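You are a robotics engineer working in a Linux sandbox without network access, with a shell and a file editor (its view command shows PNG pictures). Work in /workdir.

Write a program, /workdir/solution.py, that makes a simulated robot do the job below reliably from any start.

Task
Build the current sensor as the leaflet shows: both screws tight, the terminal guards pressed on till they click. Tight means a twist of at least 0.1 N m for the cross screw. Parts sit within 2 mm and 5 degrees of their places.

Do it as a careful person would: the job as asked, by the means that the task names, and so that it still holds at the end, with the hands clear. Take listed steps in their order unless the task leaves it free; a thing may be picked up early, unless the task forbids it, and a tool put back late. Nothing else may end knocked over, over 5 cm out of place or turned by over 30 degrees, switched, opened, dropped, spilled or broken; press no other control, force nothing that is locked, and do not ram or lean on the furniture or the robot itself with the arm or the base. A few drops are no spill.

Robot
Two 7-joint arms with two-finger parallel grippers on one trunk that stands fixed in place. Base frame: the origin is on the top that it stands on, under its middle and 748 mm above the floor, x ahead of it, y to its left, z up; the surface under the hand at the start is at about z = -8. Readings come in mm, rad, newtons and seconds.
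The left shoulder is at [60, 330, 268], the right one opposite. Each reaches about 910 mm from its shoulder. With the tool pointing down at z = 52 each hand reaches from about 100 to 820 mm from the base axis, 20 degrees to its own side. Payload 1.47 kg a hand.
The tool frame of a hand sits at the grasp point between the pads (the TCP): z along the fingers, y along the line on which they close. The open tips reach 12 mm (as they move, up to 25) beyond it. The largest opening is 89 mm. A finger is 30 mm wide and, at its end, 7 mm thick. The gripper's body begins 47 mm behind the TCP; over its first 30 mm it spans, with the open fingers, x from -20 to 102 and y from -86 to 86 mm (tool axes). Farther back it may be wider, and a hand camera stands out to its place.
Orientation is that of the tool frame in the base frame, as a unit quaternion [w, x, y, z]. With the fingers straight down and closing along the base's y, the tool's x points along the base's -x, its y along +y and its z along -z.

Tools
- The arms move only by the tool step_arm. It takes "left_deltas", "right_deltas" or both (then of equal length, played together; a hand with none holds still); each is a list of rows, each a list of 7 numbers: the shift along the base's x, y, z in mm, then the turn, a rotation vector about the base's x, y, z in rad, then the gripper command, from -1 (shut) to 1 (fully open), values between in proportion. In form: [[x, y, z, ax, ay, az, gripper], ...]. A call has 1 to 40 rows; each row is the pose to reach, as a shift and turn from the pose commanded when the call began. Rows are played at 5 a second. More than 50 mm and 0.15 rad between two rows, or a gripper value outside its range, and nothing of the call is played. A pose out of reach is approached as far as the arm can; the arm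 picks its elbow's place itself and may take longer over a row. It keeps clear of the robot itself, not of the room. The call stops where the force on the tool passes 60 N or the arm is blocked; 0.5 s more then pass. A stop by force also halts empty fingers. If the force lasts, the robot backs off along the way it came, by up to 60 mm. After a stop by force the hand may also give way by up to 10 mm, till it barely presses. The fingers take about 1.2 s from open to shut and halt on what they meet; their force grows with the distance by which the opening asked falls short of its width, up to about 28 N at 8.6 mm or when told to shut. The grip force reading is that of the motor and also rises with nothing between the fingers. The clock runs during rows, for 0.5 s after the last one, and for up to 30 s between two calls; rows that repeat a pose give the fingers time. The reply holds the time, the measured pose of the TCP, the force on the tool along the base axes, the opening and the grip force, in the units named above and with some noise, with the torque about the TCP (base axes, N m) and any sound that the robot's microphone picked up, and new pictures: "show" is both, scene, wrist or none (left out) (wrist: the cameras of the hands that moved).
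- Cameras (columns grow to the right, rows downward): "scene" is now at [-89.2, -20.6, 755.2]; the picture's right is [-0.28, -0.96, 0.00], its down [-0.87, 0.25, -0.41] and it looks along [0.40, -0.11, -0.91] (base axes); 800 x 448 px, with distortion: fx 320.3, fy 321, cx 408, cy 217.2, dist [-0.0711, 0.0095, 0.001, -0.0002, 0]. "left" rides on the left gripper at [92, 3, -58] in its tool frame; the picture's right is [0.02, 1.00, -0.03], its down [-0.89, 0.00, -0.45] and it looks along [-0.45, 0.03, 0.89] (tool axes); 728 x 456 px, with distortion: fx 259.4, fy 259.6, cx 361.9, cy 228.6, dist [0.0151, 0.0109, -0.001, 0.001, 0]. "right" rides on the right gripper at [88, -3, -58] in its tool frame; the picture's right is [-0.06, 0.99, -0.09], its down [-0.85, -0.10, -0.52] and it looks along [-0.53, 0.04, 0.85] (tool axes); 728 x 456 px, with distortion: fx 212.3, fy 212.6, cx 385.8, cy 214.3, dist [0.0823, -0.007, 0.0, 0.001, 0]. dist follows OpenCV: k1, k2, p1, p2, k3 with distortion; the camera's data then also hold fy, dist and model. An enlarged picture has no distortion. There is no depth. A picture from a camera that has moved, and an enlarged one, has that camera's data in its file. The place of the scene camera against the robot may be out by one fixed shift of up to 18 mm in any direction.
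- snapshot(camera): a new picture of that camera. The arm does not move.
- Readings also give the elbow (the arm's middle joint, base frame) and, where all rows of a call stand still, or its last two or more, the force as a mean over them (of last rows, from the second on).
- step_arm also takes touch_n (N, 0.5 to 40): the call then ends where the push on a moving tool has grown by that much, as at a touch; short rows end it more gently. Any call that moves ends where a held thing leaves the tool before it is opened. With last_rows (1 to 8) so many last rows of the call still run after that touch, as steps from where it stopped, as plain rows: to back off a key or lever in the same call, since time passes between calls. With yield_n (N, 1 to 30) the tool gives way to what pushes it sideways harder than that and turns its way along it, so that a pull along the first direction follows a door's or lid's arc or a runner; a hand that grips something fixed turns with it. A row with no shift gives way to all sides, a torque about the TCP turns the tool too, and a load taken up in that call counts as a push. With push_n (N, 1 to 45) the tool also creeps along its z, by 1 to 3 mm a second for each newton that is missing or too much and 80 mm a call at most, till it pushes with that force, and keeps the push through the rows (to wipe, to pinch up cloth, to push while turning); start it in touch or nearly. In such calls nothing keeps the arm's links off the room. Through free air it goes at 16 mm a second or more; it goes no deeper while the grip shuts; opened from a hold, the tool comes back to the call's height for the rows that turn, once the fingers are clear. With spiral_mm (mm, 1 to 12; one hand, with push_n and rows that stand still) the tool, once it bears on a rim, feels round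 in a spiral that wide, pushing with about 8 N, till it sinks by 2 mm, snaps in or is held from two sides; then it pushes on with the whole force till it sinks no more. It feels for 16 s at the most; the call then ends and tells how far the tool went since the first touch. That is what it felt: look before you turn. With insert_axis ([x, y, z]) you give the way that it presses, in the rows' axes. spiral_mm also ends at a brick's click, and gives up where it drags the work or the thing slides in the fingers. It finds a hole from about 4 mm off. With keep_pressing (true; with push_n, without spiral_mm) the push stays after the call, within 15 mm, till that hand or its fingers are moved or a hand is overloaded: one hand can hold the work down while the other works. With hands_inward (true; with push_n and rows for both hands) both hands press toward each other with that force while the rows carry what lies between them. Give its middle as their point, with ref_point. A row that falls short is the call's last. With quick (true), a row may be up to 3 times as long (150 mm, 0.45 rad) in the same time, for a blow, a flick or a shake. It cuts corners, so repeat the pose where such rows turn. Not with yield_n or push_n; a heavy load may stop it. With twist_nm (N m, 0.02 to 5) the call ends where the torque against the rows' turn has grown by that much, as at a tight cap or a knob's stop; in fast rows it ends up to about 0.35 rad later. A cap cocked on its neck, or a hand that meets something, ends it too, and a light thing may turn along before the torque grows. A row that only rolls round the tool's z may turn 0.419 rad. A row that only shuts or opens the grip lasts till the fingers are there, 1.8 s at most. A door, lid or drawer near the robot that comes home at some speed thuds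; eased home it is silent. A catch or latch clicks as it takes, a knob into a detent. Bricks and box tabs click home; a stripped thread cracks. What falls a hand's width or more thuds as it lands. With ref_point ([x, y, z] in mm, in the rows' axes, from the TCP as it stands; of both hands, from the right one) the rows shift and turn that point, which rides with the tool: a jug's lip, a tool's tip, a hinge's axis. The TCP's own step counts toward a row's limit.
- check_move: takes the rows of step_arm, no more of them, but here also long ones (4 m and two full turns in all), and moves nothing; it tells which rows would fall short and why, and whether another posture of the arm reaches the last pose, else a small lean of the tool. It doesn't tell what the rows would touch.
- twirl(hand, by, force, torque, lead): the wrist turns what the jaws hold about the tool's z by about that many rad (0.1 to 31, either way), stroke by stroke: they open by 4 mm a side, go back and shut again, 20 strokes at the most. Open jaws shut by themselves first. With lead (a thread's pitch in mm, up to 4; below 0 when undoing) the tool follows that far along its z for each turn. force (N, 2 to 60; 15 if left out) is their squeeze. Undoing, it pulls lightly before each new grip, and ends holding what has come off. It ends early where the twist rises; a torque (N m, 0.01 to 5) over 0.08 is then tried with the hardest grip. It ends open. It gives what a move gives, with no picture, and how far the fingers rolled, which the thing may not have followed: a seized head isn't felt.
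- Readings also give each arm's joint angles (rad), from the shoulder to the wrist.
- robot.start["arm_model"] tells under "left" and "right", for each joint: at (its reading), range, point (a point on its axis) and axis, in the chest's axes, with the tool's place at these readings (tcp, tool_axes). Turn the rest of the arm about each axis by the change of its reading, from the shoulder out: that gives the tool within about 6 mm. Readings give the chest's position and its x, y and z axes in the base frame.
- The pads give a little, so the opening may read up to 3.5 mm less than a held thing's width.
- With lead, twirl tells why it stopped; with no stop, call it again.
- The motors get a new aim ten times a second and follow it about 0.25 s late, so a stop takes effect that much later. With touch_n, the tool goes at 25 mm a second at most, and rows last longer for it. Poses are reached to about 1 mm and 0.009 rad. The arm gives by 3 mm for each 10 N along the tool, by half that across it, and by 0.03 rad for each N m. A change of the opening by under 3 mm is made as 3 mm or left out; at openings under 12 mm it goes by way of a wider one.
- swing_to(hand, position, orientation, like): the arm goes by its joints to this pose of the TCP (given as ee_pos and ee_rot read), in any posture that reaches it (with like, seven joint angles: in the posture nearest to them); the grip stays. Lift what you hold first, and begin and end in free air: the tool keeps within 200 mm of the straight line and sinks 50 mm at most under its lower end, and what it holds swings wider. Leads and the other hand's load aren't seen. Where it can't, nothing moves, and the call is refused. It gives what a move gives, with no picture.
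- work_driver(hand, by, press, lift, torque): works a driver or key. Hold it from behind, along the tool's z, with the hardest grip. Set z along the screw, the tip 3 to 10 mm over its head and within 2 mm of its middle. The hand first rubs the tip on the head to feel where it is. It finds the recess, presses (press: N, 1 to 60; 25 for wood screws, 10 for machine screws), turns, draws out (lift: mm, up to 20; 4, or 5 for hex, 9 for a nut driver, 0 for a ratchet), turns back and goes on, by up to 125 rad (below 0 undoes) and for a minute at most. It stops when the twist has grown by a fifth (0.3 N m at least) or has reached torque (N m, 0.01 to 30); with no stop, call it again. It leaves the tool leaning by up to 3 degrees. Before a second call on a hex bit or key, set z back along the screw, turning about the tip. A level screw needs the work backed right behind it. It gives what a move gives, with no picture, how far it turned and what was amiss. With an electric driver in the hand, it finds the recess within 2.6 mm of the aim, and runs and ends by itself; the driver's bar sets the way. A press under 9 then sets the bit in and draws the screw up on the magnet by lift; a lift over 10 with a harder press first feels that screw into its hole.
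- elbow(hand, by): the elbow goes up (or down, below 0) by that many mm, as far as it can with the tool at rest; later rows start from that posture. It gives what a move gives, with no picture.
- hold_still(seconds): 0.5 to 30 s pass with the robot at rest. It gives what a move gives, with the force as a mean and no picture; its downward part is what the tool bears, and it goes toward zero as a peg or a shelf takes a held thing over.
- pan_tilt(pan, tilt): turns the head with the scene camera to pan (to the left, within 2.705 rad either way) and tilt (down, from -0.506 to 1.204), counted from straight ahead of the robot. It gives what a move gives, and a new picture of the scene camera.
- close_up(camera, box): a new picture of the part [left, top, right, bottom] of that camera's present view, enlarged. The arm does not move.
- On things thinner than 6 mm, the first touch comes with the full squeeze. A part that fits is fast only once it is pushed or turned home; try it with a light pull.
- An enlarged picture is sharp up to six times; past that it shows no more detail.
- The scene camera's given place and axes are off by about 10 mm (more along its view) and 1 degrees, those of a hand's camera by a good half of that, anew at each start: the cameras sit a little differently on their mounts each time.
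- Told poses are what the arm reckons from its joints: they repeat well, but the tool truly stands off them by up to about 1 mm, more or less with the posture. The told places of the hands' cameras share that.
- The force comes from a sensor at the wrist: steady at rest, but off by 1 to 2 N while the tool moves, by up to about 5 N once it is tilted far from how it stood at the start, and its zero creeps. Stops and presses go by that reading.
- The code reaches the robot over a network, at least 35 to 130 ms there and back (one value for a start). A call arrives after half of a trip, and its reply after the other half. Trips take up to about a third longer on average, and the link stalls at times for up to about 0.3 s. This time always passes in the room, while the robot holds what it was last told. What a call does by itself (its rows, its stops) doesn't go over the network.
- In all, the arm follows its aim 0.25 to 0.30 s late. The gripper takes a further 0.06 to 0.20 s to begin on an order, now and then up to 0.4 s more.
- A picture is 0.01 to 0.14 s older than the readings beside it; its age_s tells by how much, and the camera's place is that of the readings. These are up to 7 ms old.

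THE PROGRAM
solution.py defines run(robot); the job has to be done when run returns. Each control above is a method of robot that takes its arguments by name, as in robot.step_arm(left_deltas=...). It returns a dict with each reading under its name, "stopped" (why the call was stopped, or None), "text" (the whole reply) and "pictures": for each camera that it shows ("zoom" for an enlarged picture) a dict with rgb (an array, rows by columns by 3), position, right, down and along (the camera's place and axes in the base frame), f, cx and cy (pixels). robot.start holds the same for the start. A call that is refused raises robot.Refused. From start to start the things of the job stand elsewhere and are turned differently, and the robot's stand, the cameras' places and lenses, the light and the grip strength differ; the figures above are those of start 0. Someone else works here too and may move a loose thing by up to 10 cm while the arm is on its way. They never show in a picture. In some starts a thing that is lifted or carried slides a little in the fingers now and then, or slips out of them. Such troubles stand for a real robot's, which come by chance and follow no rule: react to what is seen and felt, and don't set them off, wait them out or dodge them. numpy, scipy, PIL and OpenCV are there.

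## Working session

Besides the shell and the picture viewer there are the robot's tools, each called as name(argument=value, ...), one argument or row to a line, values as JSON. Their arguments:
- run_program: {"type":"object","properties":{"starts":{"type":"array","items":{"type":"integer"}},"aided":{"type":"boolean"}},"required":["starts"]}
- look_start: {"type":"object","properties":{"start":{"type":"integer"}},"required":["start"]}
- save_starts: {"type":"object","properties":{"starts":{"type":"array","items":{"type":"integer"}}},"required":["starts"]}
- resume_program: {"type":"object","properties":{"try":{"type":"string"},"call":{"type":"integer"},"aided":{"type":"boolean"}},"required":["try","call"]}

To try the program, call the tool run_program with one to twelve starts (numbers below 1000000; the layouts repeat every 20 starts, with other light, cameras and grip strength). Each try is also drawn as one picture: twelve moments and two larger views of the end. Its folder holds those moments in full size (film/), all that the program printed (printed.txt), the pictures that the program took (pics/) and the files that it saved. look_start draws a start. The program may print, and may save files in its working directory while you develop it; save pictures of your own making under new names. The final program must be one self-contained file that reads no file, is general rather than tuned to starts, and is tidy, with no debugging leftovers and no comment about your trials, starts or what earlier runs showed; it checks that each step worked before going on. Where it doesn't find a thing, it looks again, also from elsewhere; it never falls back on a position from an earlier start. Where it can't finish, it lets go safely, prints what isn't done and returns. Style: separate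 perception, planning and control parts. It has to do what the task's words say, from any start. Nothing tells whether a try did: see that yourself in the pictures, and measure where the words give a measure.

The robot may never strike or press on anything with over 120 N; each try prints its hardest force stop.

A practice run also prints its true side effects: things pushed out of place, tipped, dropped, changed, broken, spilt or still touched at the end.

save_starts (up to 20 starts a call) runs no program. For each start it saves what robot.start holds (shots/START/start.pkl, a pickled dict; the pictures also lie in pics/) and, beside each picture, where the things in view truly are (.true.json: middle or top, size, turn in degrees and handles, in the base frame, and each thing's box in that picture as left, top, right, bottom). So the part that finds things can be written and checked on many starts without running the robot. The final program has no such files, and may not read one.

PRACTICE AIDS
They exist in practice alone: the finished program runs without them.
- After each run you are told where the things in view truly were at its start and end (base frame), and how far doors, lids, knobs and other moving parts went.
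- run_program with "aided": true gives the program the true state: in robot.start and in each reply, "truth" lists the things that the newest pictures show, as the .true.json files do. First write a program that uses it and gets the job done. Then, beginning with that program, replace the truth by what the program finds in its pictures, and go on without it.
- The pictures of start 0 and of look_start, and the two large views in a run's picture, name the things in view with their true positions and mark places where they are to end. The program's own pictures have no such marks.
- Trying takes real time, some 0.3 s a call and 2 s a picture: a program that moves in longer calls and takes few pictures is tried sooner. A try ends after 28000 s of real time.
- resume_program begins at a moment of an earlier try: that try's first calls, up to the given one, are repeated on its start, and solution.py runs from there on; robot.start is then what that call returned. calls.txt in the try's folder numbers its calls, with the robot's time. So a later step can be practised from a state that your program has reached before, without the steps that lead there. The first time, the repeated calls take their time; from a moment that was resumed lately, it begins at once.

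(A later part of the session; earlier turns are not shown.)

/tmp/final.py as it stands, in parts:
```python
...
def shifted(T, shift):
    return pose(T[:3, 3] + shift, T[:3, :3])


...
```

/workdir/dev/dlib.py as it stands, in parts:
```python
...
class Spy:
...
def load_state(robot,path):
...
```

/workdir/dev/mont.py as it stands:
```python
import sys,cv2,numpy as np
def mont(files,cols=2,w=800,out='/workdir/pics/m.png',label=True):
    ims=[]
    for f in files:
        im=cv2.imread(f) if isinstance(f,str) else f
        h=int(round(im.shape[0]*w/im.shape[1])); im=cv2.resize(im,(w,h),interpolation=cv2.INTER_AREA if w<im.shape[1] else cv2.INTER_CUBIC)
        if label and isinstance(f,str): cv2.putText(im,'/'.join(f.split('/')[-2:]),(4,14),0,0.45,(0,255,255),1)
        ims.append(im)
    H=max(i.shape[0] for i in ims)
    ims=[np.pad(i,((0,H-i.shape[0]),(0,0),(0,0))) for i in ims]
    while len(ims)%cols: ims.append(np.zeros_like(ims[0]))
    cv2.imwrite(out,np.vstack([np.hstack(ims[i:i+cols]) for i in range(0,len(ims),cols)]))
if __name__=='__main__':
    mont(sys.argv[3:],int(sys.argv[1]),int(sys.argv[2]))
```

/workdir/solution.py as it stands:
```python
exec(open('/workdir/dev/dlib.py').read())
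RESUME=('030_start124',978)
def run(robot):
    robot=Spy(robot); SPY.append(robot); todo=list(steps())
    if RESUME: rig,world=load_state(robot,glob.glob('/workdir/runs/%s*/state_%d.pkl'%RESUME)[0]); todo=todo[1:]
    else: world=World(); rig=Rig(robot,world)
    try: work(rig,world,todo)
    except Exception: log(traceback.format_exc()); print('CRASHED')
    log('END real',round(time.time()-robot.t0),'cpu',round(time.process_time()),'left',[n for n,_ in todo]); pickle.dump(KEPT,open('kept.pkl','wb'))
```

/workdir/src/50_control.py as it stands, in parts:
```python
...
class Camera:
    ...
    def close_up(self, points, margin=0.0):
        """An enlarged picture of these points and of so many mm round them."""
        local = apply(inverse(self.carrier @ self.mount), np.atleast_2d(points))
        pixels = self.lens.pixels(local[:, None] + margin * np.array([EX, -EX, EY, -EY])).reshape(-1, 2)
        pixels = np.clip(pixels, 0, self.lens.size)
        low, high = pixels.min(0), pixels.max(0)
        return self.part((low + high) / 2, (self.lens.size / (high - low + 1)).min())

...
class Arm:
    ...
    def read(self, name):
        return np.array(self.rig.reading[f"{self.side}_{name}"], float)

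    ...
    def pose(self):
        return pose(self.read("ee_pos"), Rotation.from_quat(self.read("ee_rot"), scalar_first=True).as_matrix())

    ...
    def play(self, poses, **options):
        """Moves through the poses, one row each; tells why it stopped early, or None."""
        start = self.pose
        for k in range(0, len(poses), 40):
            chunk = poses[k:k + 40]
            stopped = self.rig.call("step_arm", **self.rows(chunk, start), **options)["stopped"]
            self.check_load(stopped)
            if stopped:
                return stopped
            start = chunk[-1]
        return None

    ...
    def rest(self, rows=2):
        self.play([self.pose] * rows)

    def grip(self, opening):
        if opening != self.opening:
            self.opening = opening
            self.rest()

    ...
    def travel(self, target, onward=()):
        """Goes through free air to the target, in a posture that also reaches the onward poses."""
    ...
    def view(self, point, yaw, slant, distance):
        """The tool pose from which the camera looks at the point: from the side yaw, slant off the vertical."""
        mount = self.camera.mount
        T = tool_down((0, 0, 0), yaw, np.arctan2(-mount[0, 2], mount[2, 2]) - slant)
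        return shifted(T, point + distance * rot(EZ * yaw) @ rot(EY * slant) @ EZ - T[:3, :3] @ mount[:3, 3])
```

```bash
cd /workdir && sed -n '/^def core_shape/,/^def bar/p;/^def block_shape/,/^def hood/p' src/16_models.py; grep -B1 "^crept" runs/030_start128/log.txt | grep -v "^--" | sed 's/step_arm//; s/  */ /g; s/stopped in.*//' | paste - - | sed -n '4,40p' | cut -c1-200; ls runs/030_start128/state_*| tr '\n' ' '
```

```text
def core_shape():
    s = Shape(1.0)
    x, y, gap, floor, top = 14.12, 7.52, 8.52, 5.62, 22.65
    outline = [(-x, 0), (x, 0), (x, top), (gap, top), (gap, floor), (-gap, floor), (-gap, top), (-x, top)]
    for k in SIGNS:
        s.loop([(a, k * y, b) for a, b in outline])
        s.prism(rectangle((x - gap) / 2, y, k * (x + gap) / 2), 0, top, "")
    for a, b in outline:
        s.line((a, -y, b), (a, y, b))
    s.prism(rectangle(x, y), 0, floor, "")
    return s


def bar_shape():
def block_shape():
    s = Shape(1.0)
    for k in SIGNS:
        s.prism(rectangle(12.15, 1.2, 0, k * 9.04), 0.2, 13.35)
    s.prism(rectangle(8.12, 7.84), 0, 13.6, "tb")
    for x in (-4.26, 0, 4.26):
        s.loop(lifted(rectangle(1.19, 3.8, x), 13.6))
    return s


def board_shape():
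    s = Shape(2.0)
    s.prism(rectangle(62.45, 20.79, chamfer=1.9), 0, 1.9, "t")
    for k in SIGNS:
        s.circle(k * PIN[0], PIN[1], 1.9, 2.24)
        s.prism(rectangle(3.88, 2.88, k * 42.45, -1.89), 1.9, 2.88, "t")
    s.cylinder(0, CONNECTOR_Y, 1.9, 17.8, CONNECTOR_RADIUS, edges="s")
    for radius in (4.75, 6.15):
        s.circle(0, CONNECTOR_Y, 19.1, radius)
    return s


def hood_shape():
 #232 t283.8 left_deltas=1x[-1. -1. -2. 0. -0. 0. -1.] touch_n=5.0 -> [360.5, 47.3, 45.2] F[0.2, 0.1, 0.0] M[0.11, 0.01, 0.0] g15.2 	crept True [ 0.79 0.72 -3.2 ]
 #240 t289.6 left_deltas=1x[ 0. -0. -4. 0. -0. -0. -1.] touch_n=5.0 -> [360.8, 48.2, 42.4] F[-0.6, 0.6, 3.7] M[0.14, 0.0, 0.02] g15.2 	crept False [ 0.41 -0.19 -0.27]
 #283 t337.0 left_deltas=1x[ -2. -0. -15. 0. -0. -0. -1.] touch_n=5.0 -> [326.3, 88.2, 50.6] F[0.5, -0.3, -0.8] M[0.06, 0.11, 0.02] g15.2 	crept True [ -0.24 0.56 -12.54]
 #291 t343.1 left_deltas=1x[ -1. 0. -16. 0. -0. -0. -1.] touch_n=5.0 -> [325.9, 88.2, 38.5] F[-0.4, -0.3, 1.0] M[0.08, 0.03, 0.01] g15.2 	crept True [ 0.37 0.05 -0.49]
 #334 t389.2 left_deltas=1x[ -1. -1. -15. 0. 0. -0. -1.] touch_n=5.0 -> [307.0, 129.7, 40.7] F[0.4, -0.3, 0.0] M[0.1, 0.06, -0.01] g15.2 	crept True [ 0.53 0.61 -3.16]
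 #342 t395.4 left_deltas=1x[ -0. -0. -16. 0. 0. -0. -1.] touch_n=5.0 -> [306.9, 130.2, 40.1] F[0.4, -0.2, -0.3] M[0.02, 0.01, -0.01] g15.2 	crept True [ 0.41 -0.28 -2.49]
 #350 t401.3 left_deltas=1x[ -1. 1. -17. 0. 0. 0. -1.] touch_n=5.0 -> [307.6, 128.6, 49.6] F[-0.1, -0.1, 0.5] M[0.0, 0.02, -0.01] g15.2 	crept True [ -0.66 0.95 -12.17]
 #357 t406.6 left_deltas=1x[-1. -1. -3. -0. -0. -0. -1.] touch_n=5.0 -> [309.8, 131.3, 53.7] F[0.2, -0.7, -0.6] M[0.08, 0.07, -0.02] g15.2 	crept True [ -0.67 -1.44 -15.92]
 #365 t412.2 left_deltas=1x[ -1. -1. -16. -0. -0. -0. -1.] touch_n=5.0 -> [310.6, 130.2, 49.8] F[-0.2, -0.8, -0.2] M[0.06, 0.06, -0.01] g15.2 	crept True [ -1.15 -0.1 -11.98]
 #373 t418.3 left_deltas=1x[ 0. 0. -16. -0. -0. -0. -1.] touch_n=5.0 -> [308.8, 129.8, 40.4] F[0.6, 0.7, 1.6] M[0.08, 0.05, 0.01] g15.2 	crept True [ 0.89 0.09 -2.75]
 #380 t423.4 left_deltas=1x[ 0. -0. -3. 0. -0. 0. -1.] touch_n=5.0 -> [309.8, 128.3, 53.6] F[0.1, -0.5, -0.4] M[0.09, 0.06, 0.0] g15.2 	crept True [ -0.6 1.3 -16.08]
 #388 t429.4 left_deltas=1x[ -1. 0. -15. 0. 0. 0. -1.] touch_n=5.0 -> [308.6, 130.0, 40.5] F[1.9, -1.4, -0.5] M[0.02, 0.03, 0.0] g15.2 	crept True [ 0.95 -0.26 -3.18]
 #396 t435.6 left_deltas=1x[ -0. 1. -16. 0. -0. 0. -1.] touch_n=5.0 -> [309.7, 130.8, 40.5] F[0.3, -0.8, 1.0] M[0.06, 0.06, -0.01] g15.2 	crept True [-0.73 -0.67 -3.17]
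 #403 t440.7 left_deltas=1x[ 0. 0. -3. 0. 0. 0. -1.] touch_n=5.0 -> [309.5, 128.5, 52.7] F[-0.3, -0.2, 1.0] M[0.07, 0.01, 0.01] g15.2 	crept True [ 0.3 2.14 -15.27]
 #447 t499.1 left_deltas=1x[ 1. -0. -15. -0. 0. 0. -1.] touch_n=5.0 -> [323.2, 131.0, 38.5] F[-0.1, -0.5, 0.2] M[0.11, 0.04, 0.0] g15.2 	crept True [-0.55 0.2 -0.18]
 #493 t553.0 left_deltas=1x[ -0. -0. -16. 0. -0. -0. -1.] touch_n=5.0 -> [325.7, 46.6, 41.3] F[0.4, -0.5, -0.8] M[0.1, 0.08, -0.01] g15.2 	crept True [ 0.66 0.21 -2.63]
 #501 t559.3 left_deltas=1x[ 0. -0. -16. 0. 0. -0. -1.] touch_n=5.0 -> [325.7, 46.5, 41.5] F[0.2, -0.2, 0.6] M[0.1, 0.07, 0.01] g15.2 	crept True [ 0.78 0.28 -2.98]
 #509 t565.1 left_deltas=1x[ 0. 0. -16. 0. -0. -0. -1.] touch_n=5.0 -> [326.3, 45.8, 50.6] F[-0.3, -0.4, 0.5] M[0.16, 0.05, 0.01] g15.2 	crept True [ -0.23 1.1 -12.13]
 #516 t570.0 left_deltas=1x[ 0. -0. -3. 0. -0. -0. -1.] touch_n=5.0 -> [326.2, 47.8, 54.6] F[0.0, -0.6, 0.2] M[0.1, 0.05, 0.01] g15.2 	crept True [ -0.03 -1.07 -16.23]
 #524 t576.0 left_deltas=1x[ -0. -1. -16. 0. 0. -0. -1.] touch_n=5.0 -> [326.5, 47.4, 41.1] F[0.3, -1.2, -0.9] M[0.11, 0.04, 0.01] g15.2 	crept True [-0.23 -0.38 -2.59]
 #532 t582.2 left_deltas=1x[ 0. -1. -16. 0. -0. 0. -1.] touch_n=5.0 -> [326.3, 47.0, 41.1] F[0.5, -0.6, 0.0] M[0.07, 0.08, 0.0] g15.2 	crept True [ 0.61 -0.04 -2.92]
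 #540 t588.1 left_deltas=1x[ 0. -0. -15. 0. 0. -0. -1.] touch_n=5.0 -> [327.2, 46.6, 50.6] F[0.0, -0.4, -0.6] M[0.07, 0.04, 0.0] g15.2 	crept True [ -0.46 0.69 -12.14]
 #547 t593.0 left_deltas=1x[-0. -0. -2. 0. 0. -0. -1.] touch_n=5.0 -> [326.2, 48.3, 54.4] F[0.1, -0.8, 0.3] M[0.13, 0.03, 0.0] g15.2 	crept True [ 0.68 -1.15 -16.05]
 #555 t598.6 left_deltas=1x[ -1. -0. -18. 0. 0. -0. -1.] touch_n=5.0 -> [328.2, 48.4, 54.2] F[0.1, -0.3, -0.4] M[0.1, 0.05, 0.02] g15.2 	crept True [ -1.44 -1.36 -15.94]
 #563 t604.2 left_deltas=1x[ 1. -0. -15. 0. -0. 0. -1.] touch_n=5.0 -> [325.2, 45.8, 50.6] F[0.2, -0.4, 0.7] M[0.13, 0.07, 0.0] g15.2 	crept True [ 1.99 1.32 -12.4 ]
 #605 t659.3 left_deltas=1x[ -0. 0. -16. -0. -0. 0. -1.] touch_n=5.0 -> [326.3, 46.9, 41.0] F[0.4, -0.5, -0.8] M[0.09, 0.09, 0.02] g15.2 	crept True [-0.26 0.16 -2.5 ]
 #613 t665.6 left_deltas=1x[ 0. 0. -17. -0. 0. 0. -1.] touch_n=5.0 -> [326.1, 46.4, 41.2] F[0.4, 0.0, 0.2] M[0.1, 0.13, 0.03] g15.2 	crept True [ 0.62 0.35 -2.8 ]
 #621 t671.8 left_deltas=1x[ 1. -0. -15. -0. 0. 0. -1.] touch_n=5.0 -> [327.4, 46.4, 41.2] F[-0.2, 0.0, 0.1] M[0.1, 0.08, 0.03] g15.2 	crept True [-0.72 0.53 -3.04]
 #629 t678.0 left_deltas=1x[ -0. 0. -15. -0. 0. 0. -1.] touch_n=5.0 -> [327.4, 47.2, 41.2] F[0.0, -0.3, 0.2] M[0.06, 0.1, 0.01] g15.2 	crept True [-0.44 -0.56 -3.2 ]
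 #637 t684.1 left_deltas=1x[ -0. 1. -16. -0. 0. 0. -1.] touch_n=5.0 -> [328.0, 46.1, 50.7] F[0.4, -0.1, 0.1] M[0.08, 0.14, 0.02] g15.2 	crept True [ -0.98 0.54 -12.69]
 #645 t690.1 left_deltas=1x[ -0. 0. -16. -0. 0. 0. -1.] touch_n=5.0 -> [326.4, 46.3, 41.1] F[0.1, -0.1, 0.1] M[0.09, 0.04, 0.01] g15.2 	crept True [ 0.46 0.23 -3.13]
 #653 t696.0 left_deltas=1x[ -1. 0. -16. -0. 0. 0. -1.] touch_n=5.0 -> [328.0, 45.2, 50.6] F[0.0, 0.0, 0.3] M[0.14, 0.09, 0.02] g15.2 	crept True [ -1.17 1.19 -12.71]
 #660 t700.9 left_deltas=1x[-0. -1. -4. -0. 0. 0. -1.] touch_n=5.0 -> [326.0, 47.4, 53.7] F[0.3, -0.6, -0.8] M[0.07, 0.07, 0.01] g15.2 	crept True [ 0.79 -0.75 -15.81]
 #668 t706.5 left_deltas=1x[ 1. -0. -15. -0. 0. 0. -1.] touch_n=5.0 -> [327.1, 47.9, 50.4] F[0.1, -0.5, 0.3] M[0.08, 0.06, 0.0] g15.2 	crept True [ -0.31 -1.34 -12.5 ]
 #676 t712.2 left_deltas=1x[ -0. 0. -16. -0. 0. 0. -1.] touch_n=5.0 -> [326.1, 45.8, 49.7] F[0.0, -0.1, -0.6] M[0.09, 0.05, 0.02] g15.2 	crept True [ 0.91 0.96 -11.62]
 #718 t766.1 left_deltas=1x[ -0. 1. -15. 0. -0. 0. -1.] touch_n=5.0 -> [326.8, 45.8, 49.9] F[0.0, -0.3, -0.8] M[0.09, 0.06, 0.03] g15.2 	crept True [ -0.57 0.61 -11.52]
 #726 t772.1 left_deltas=1x[ 0. 0. -15. 0. -0. 0. -1.] touch_n=5.0 -> [326.3, 45.9, 40.9] F[0.3, -0.4, -1.1] M[0.08, 0.07, 0.01] g15.2 	crept True [ 0.2 0.6 -2.53]
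runs/030_start128/state_1001.pkl runs/030_start128/state_1047.pkl runs/030_start128/state_1120.pkl runs/030_start128/state_1221.pkl runs/030_start128/state_124.pkl runs/030_start128/state_1290.pkl runs/030_start128/state_1456.pkl runs/030_start128/state_1601.pkl runs/030_start128/state_1650.pkl runs/030_start128/state_167.pkl runs/030_start128/state_247.pkl runs/030_start128/state_298.pkl runs/030_start128/state_411.pkl runs/030_start128/state_454.pkl runs/030_start128/state_52.pkl runs/030_start128/state_571.pkl runs/030_start128/state_684.pkl runs/030_start128/state_741.pkl runs/030_start128/state_784.pkl runs/030_start128/state_803.pkl runs/030_start128/state_868.pkl runs/030_start128/state_914.pkl runs/030_start128/state_960.pkl 
```

```bash
cd /workdir && cat > dev/e7.py <<'EOF'
exec(open('/workdir/dev/dlib.py').read())
def run(robot):
    robot=Spy(robot); SPY.append(robot)
    rig,world=load_state(robot,'/workdir/runs/030_start128/state_298.pkl')
    arm=rig.arms[0]; arm.opening=0; helper=arm.other; n=[0]
    mid=world.base.pose[:3,3]+15*EZ; mid[1]=arm.pose[1,3]
    helper.grip(FULL_GAP); helper.travel(helper.view(mid,-1.0,1.05,250))
    def shot():
        p=helper.camera.close_up([mid+45*EX,mid-45*EX],8); n[0]+=1
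        cv2.imwrite(f's{n[0]:02d}.png',p.rgb[:,:,::-1])
    shot()
    arm.play([arm.pose]*5,push_n=6); arm.rest(3); shot()
    T=arm.pose
    for d in (EX,-EX,0*EX,EY,-EY,0*EX):
        arm.play([shifted(arm.pose,(T[:3,3]+d-arm.pose[:3,3])*(1,1,0))]*3,push_n=4)
    shot()
EOF
cp dev/e7.py solution.py
```

```text
(no output)
```

resume_program(
  try="030_start128",
  call=334,
)

```text
start 128: the program ran to its end; ended at 405 s after 14 calls; force stops 0; side effects: cs base is still touched; cs bar2 is still touched; picture: runs/034_start128/film.png
truly, at the start (base frame, mm): steel core middle [422.0, 225.0, 5.0], turned 64.0 degrees; copper bar middle [393.0, 369.0, 7.0], turned -92.0 degrees; sensing block middle [351.0, 236.0, 0.0], turned 78.0 degrees; steel core middle [528.0, 305.0, 5.0], turned 177.0 degrees; copper bar middle [432.0, 341.0, 7.0], turned -78.0 degrees; sensing block middle [244.0, 371.0, 0.0], turned 129.0 degrees; steel core middle [457.0, 456.0, 5.0], turned 113.0 degrees; copper bar middle [419.0, 291.0, 7.0], turned -107.0 degrees; sensing block middle [246.0, 307.0, 0.0], turned -91.0 degrees; long circuit board middle [218.0, -160.0, 3.0], turned 159.0 degrees; sensor hood middle [439.0, -240.0, 4.0], turned 24.0 degrees; cross screw middle [227.0, -16.0, -3.0], turned -32.0 degrees; terminal guard middle [143.0, 4.0, 0.0], turned -74.0 degrees; cross screw middle [291.0, -92.0, -3.0], turned -20.0 degrees; terminal guard middle [115.0, -182.0, 0.0], turned -73.0 degrees; leaflet middle [674.0, 100.0, 135.0], turned -89.0 degrees
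truly, at the end (base frame, mm): steel core middle [359.0, 131.0, 18.0], turned 92.0 degrees; copper bar middle [360.0, 88.0, 16.0], turned -88.0 degrees; sensing block middle [351.0, 236.0, 0.0], turned 78.0 degrees; steel core middle [361.0, 46.0, 18.0], turned 92.0 degrees; copper bar middle [432.0, 341.0, 7.0], turned -78.0 degrees; sensing block middle [244.0, 371.0, 0.0], turned 129.0 degrees; steel core middle [360.0, 88.0, 18.0], turned -89.0 degrees; copper bar middle [358.0, 131.0, 16.0], turned -88.0 degrees; sensing block middle [246.0, 307.0, 0.0], turned -91.0 degrees; long circuit board middle [218.0, -160.0, 3.0], turned 159.0 degrees; sensor hood middle [439.0, -240.0, 4.0], turned 24.0 degrees; cross screw middle [227.0, -16.0, -3.0], turned -32.0 degrees; terminal guard middle [143.0, 4.0, 0.0], turned -74.0 degrees; cross screw middle [291.0, -92.0, -3.0], turned -20.0 degrees; terminal guard middle [115.0, -182.0, 0.0], turned -73.0 degrees; current sensor base middle [360.0, 88.0, 20.0], turned -88.0 degrees
```

```bash
cd /workdir; grep -v close_up runs/034_start128/log.txt | sed 's/step_arm//' | cut -c1-200;  python3 dev/mont.py 2 800 runs/034_start128/s*.png
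```

```text
  #299 hold_still seconds=0.5
  #300 check_move right_deltas=15x[ 115.    452.   -195.      0.24    0.43   -0.98    1.  ] every row is in reach
  #301 t394.3  right_deltas=15x[ 115.    452.   -195.      0.24    0.43   -0.98    1.  ] -> [425.2, 42.3, 124.6] F[-0.3, 0.6, -1.3] M[-0.02, 0.01, -0.01] g88.8  
  #303 t396.1  left_deltas=5x[ 0.  0.  0.  0.  0.  0. -1.] push_n=6 -> [307.5, 129.7, 38.0] F[-3.9, 3.4, 11.9] M[0.3, 0.09, 0.03] g15.2  
  #304 t397.4  left_deltas=3x[ 0.  0.  0.  0.  0.  0. -1.] -> [307.5, 129.6, 38.0] F[-3.6, 3.6, 11.8] M[0.26, 0.11, 0.03] g15.2  
  #306 t398.8  left_deltas=3x[ 1.  0.  0.  0.  0.  0. -1.] push_n=4 -> [307.9, 130.0, 38.4] F[-1.6, -0.4, 1.5] M[0.12, 0.06, 0.0] g15.2  
  #307 t400.0  left_deltas=3x[-1. -0.  0.  0.  0.  0. -1.] push_n=4 -> [307.9, 130.0, 38.3] F[0.4, 0.4, 3.2] M[0.17, 0.06, -0.02] g15.2  
  #308 t401.2  left_deltas=3x[-0. -0.  0.  0.  0.  0. -1.] push_n=4 -> [307.9, 130.0, 38.3] F[0.3, 0.3, 2.9] M[0.18, 0.06, 0.0] g15.2  
  #309 t402.5  left_deltas=3x[-0.  1.  0.  0.  0.  0. -1.] push_n=4 -> [307.8, 130.1, 38.3] F[1.1, -1.9, 2.9] M[0.08, 0.03, -0.01] g15.2  
  #310 t403.7  left_deltas=3x[-0. -2.  0.  0.  0.  0. -1.] push_n=4 -> [307.5, 129.5, 38.5] F[1.3, 1.5, 2.1] M[0.18, -0.01, 0.01] g15.2  
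  #311 t405.0  left_deltas=3x[ 0.  0.  0.  0.  0.  0. -1.] push_n=4 -> [307.5, 129.5, 38.4] F[0.7, 2.1, 1.8] M[0.21, 0.03, 0.02] g15.2  
```

View /workdir/pics/m.png

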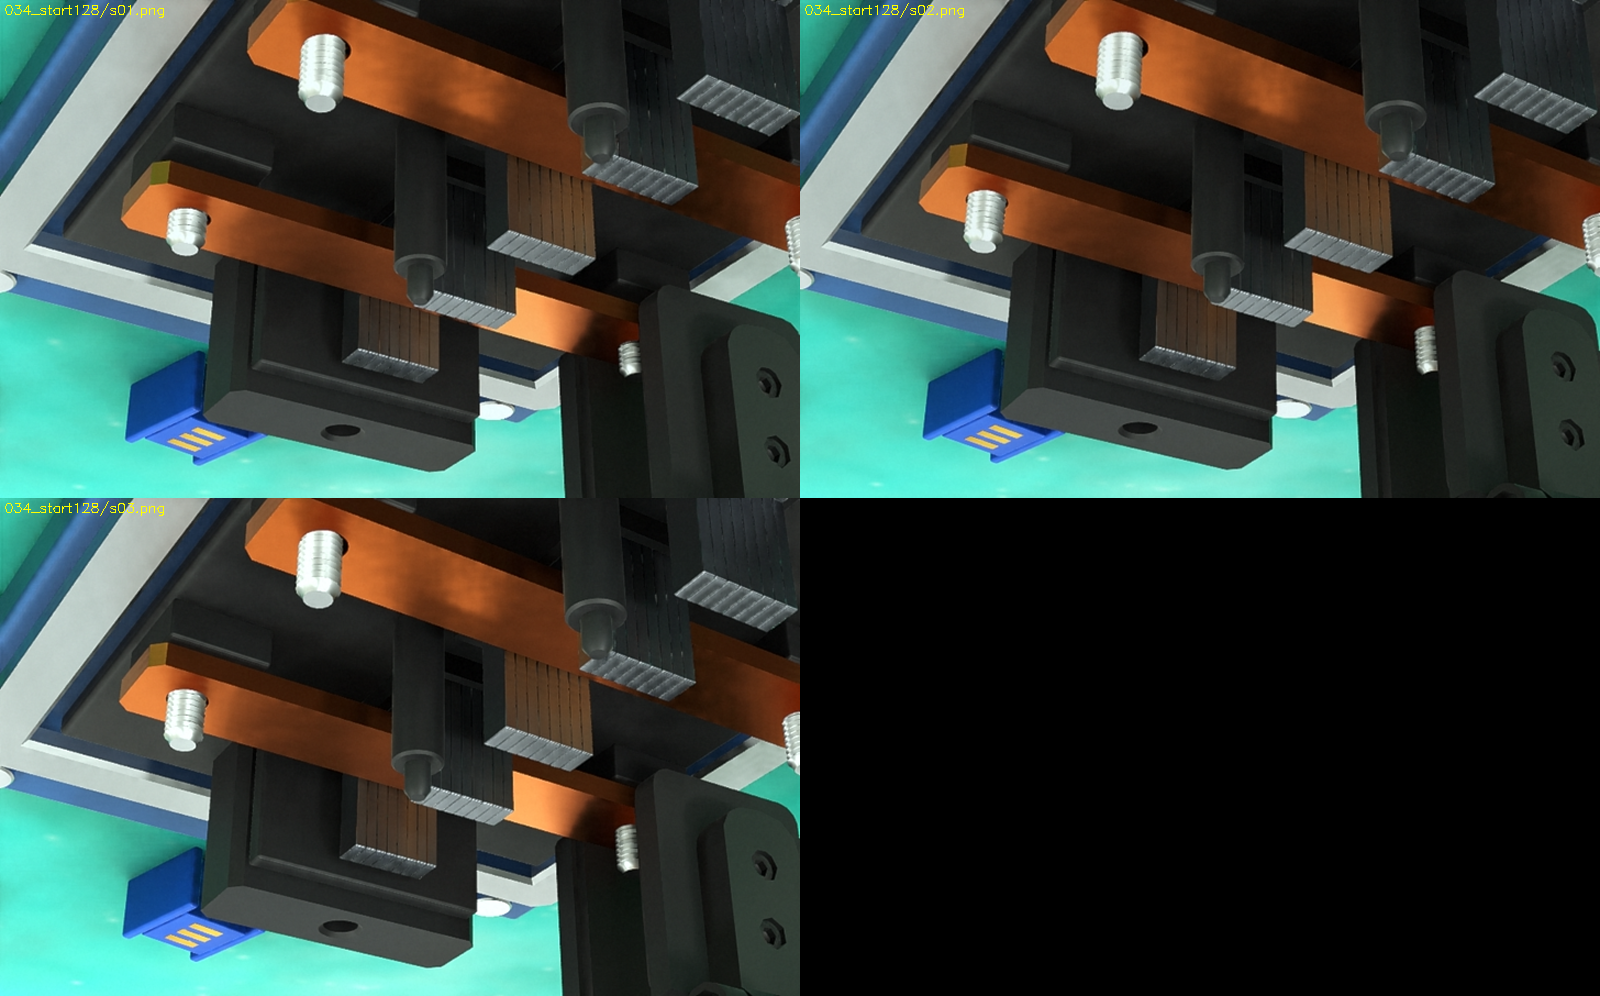

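```bash
cd /workdir; wc -l src/*.py; ls dev; ls runs | tail -30; df -h . | tail -1
```

```text
    13 src/00_head.py
    80 src/10_geom.py
   126 src/15_shape.py
   202 src/16_models.py
    58 src/17_kinds.py
   147 src/18_world.py
   294 src/20_picture.py
    78 src/22_colour.py
   104 src/24_calibrate.py
   153 src/26_recognise.py
   166 src/28_track.py
    51 src/40_kinematics.py
   200 src/42_ways.py
   279 src/44_grasps.py
   303 src/50_control.py
    54 src/60_setup.py
   256 src/64_handle.py
   167 src/65_fit.py
   125 src/66_drive.py
    80 src/68_job.py
  2936 total
build.py
cal14.pkl
cal14b.pkl
cal14c.pkl
cl.py
dimfit.py
dlib.py
e1.py
e2.py
e3.py
e4.py
e5.py
e6.py
e7.py
ed.py
lg.sh
main1.py
mont.py
olib.py
res.sh
show.py
t1.py
t10.py
t11.py
t12.py
t13.py
t14.py
t15.py
t16.py
t17.py
t18.py
t19.py
t2.py
t20.py
t3.py
t4.py
t5.py
t6.py
t7.py
t8.py
t9.py
tr.sh
xlib.py
019_start109
020_start109
021_start109
022_start109
023_start109
024_start109
025_start109
026_start109
027_start109
027_start114
028_start100
028_start101
028_start102
028_start103
028_start104
028_start105
028_start106
028_start107
029_start124
029_start126
029_start128
029_start131
030_start124
030_start126
030_start128
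030_start131
031_start124
032_start124
033_start124
034_start128
/dev/vda        252G  6.0G   76G   8% /
```

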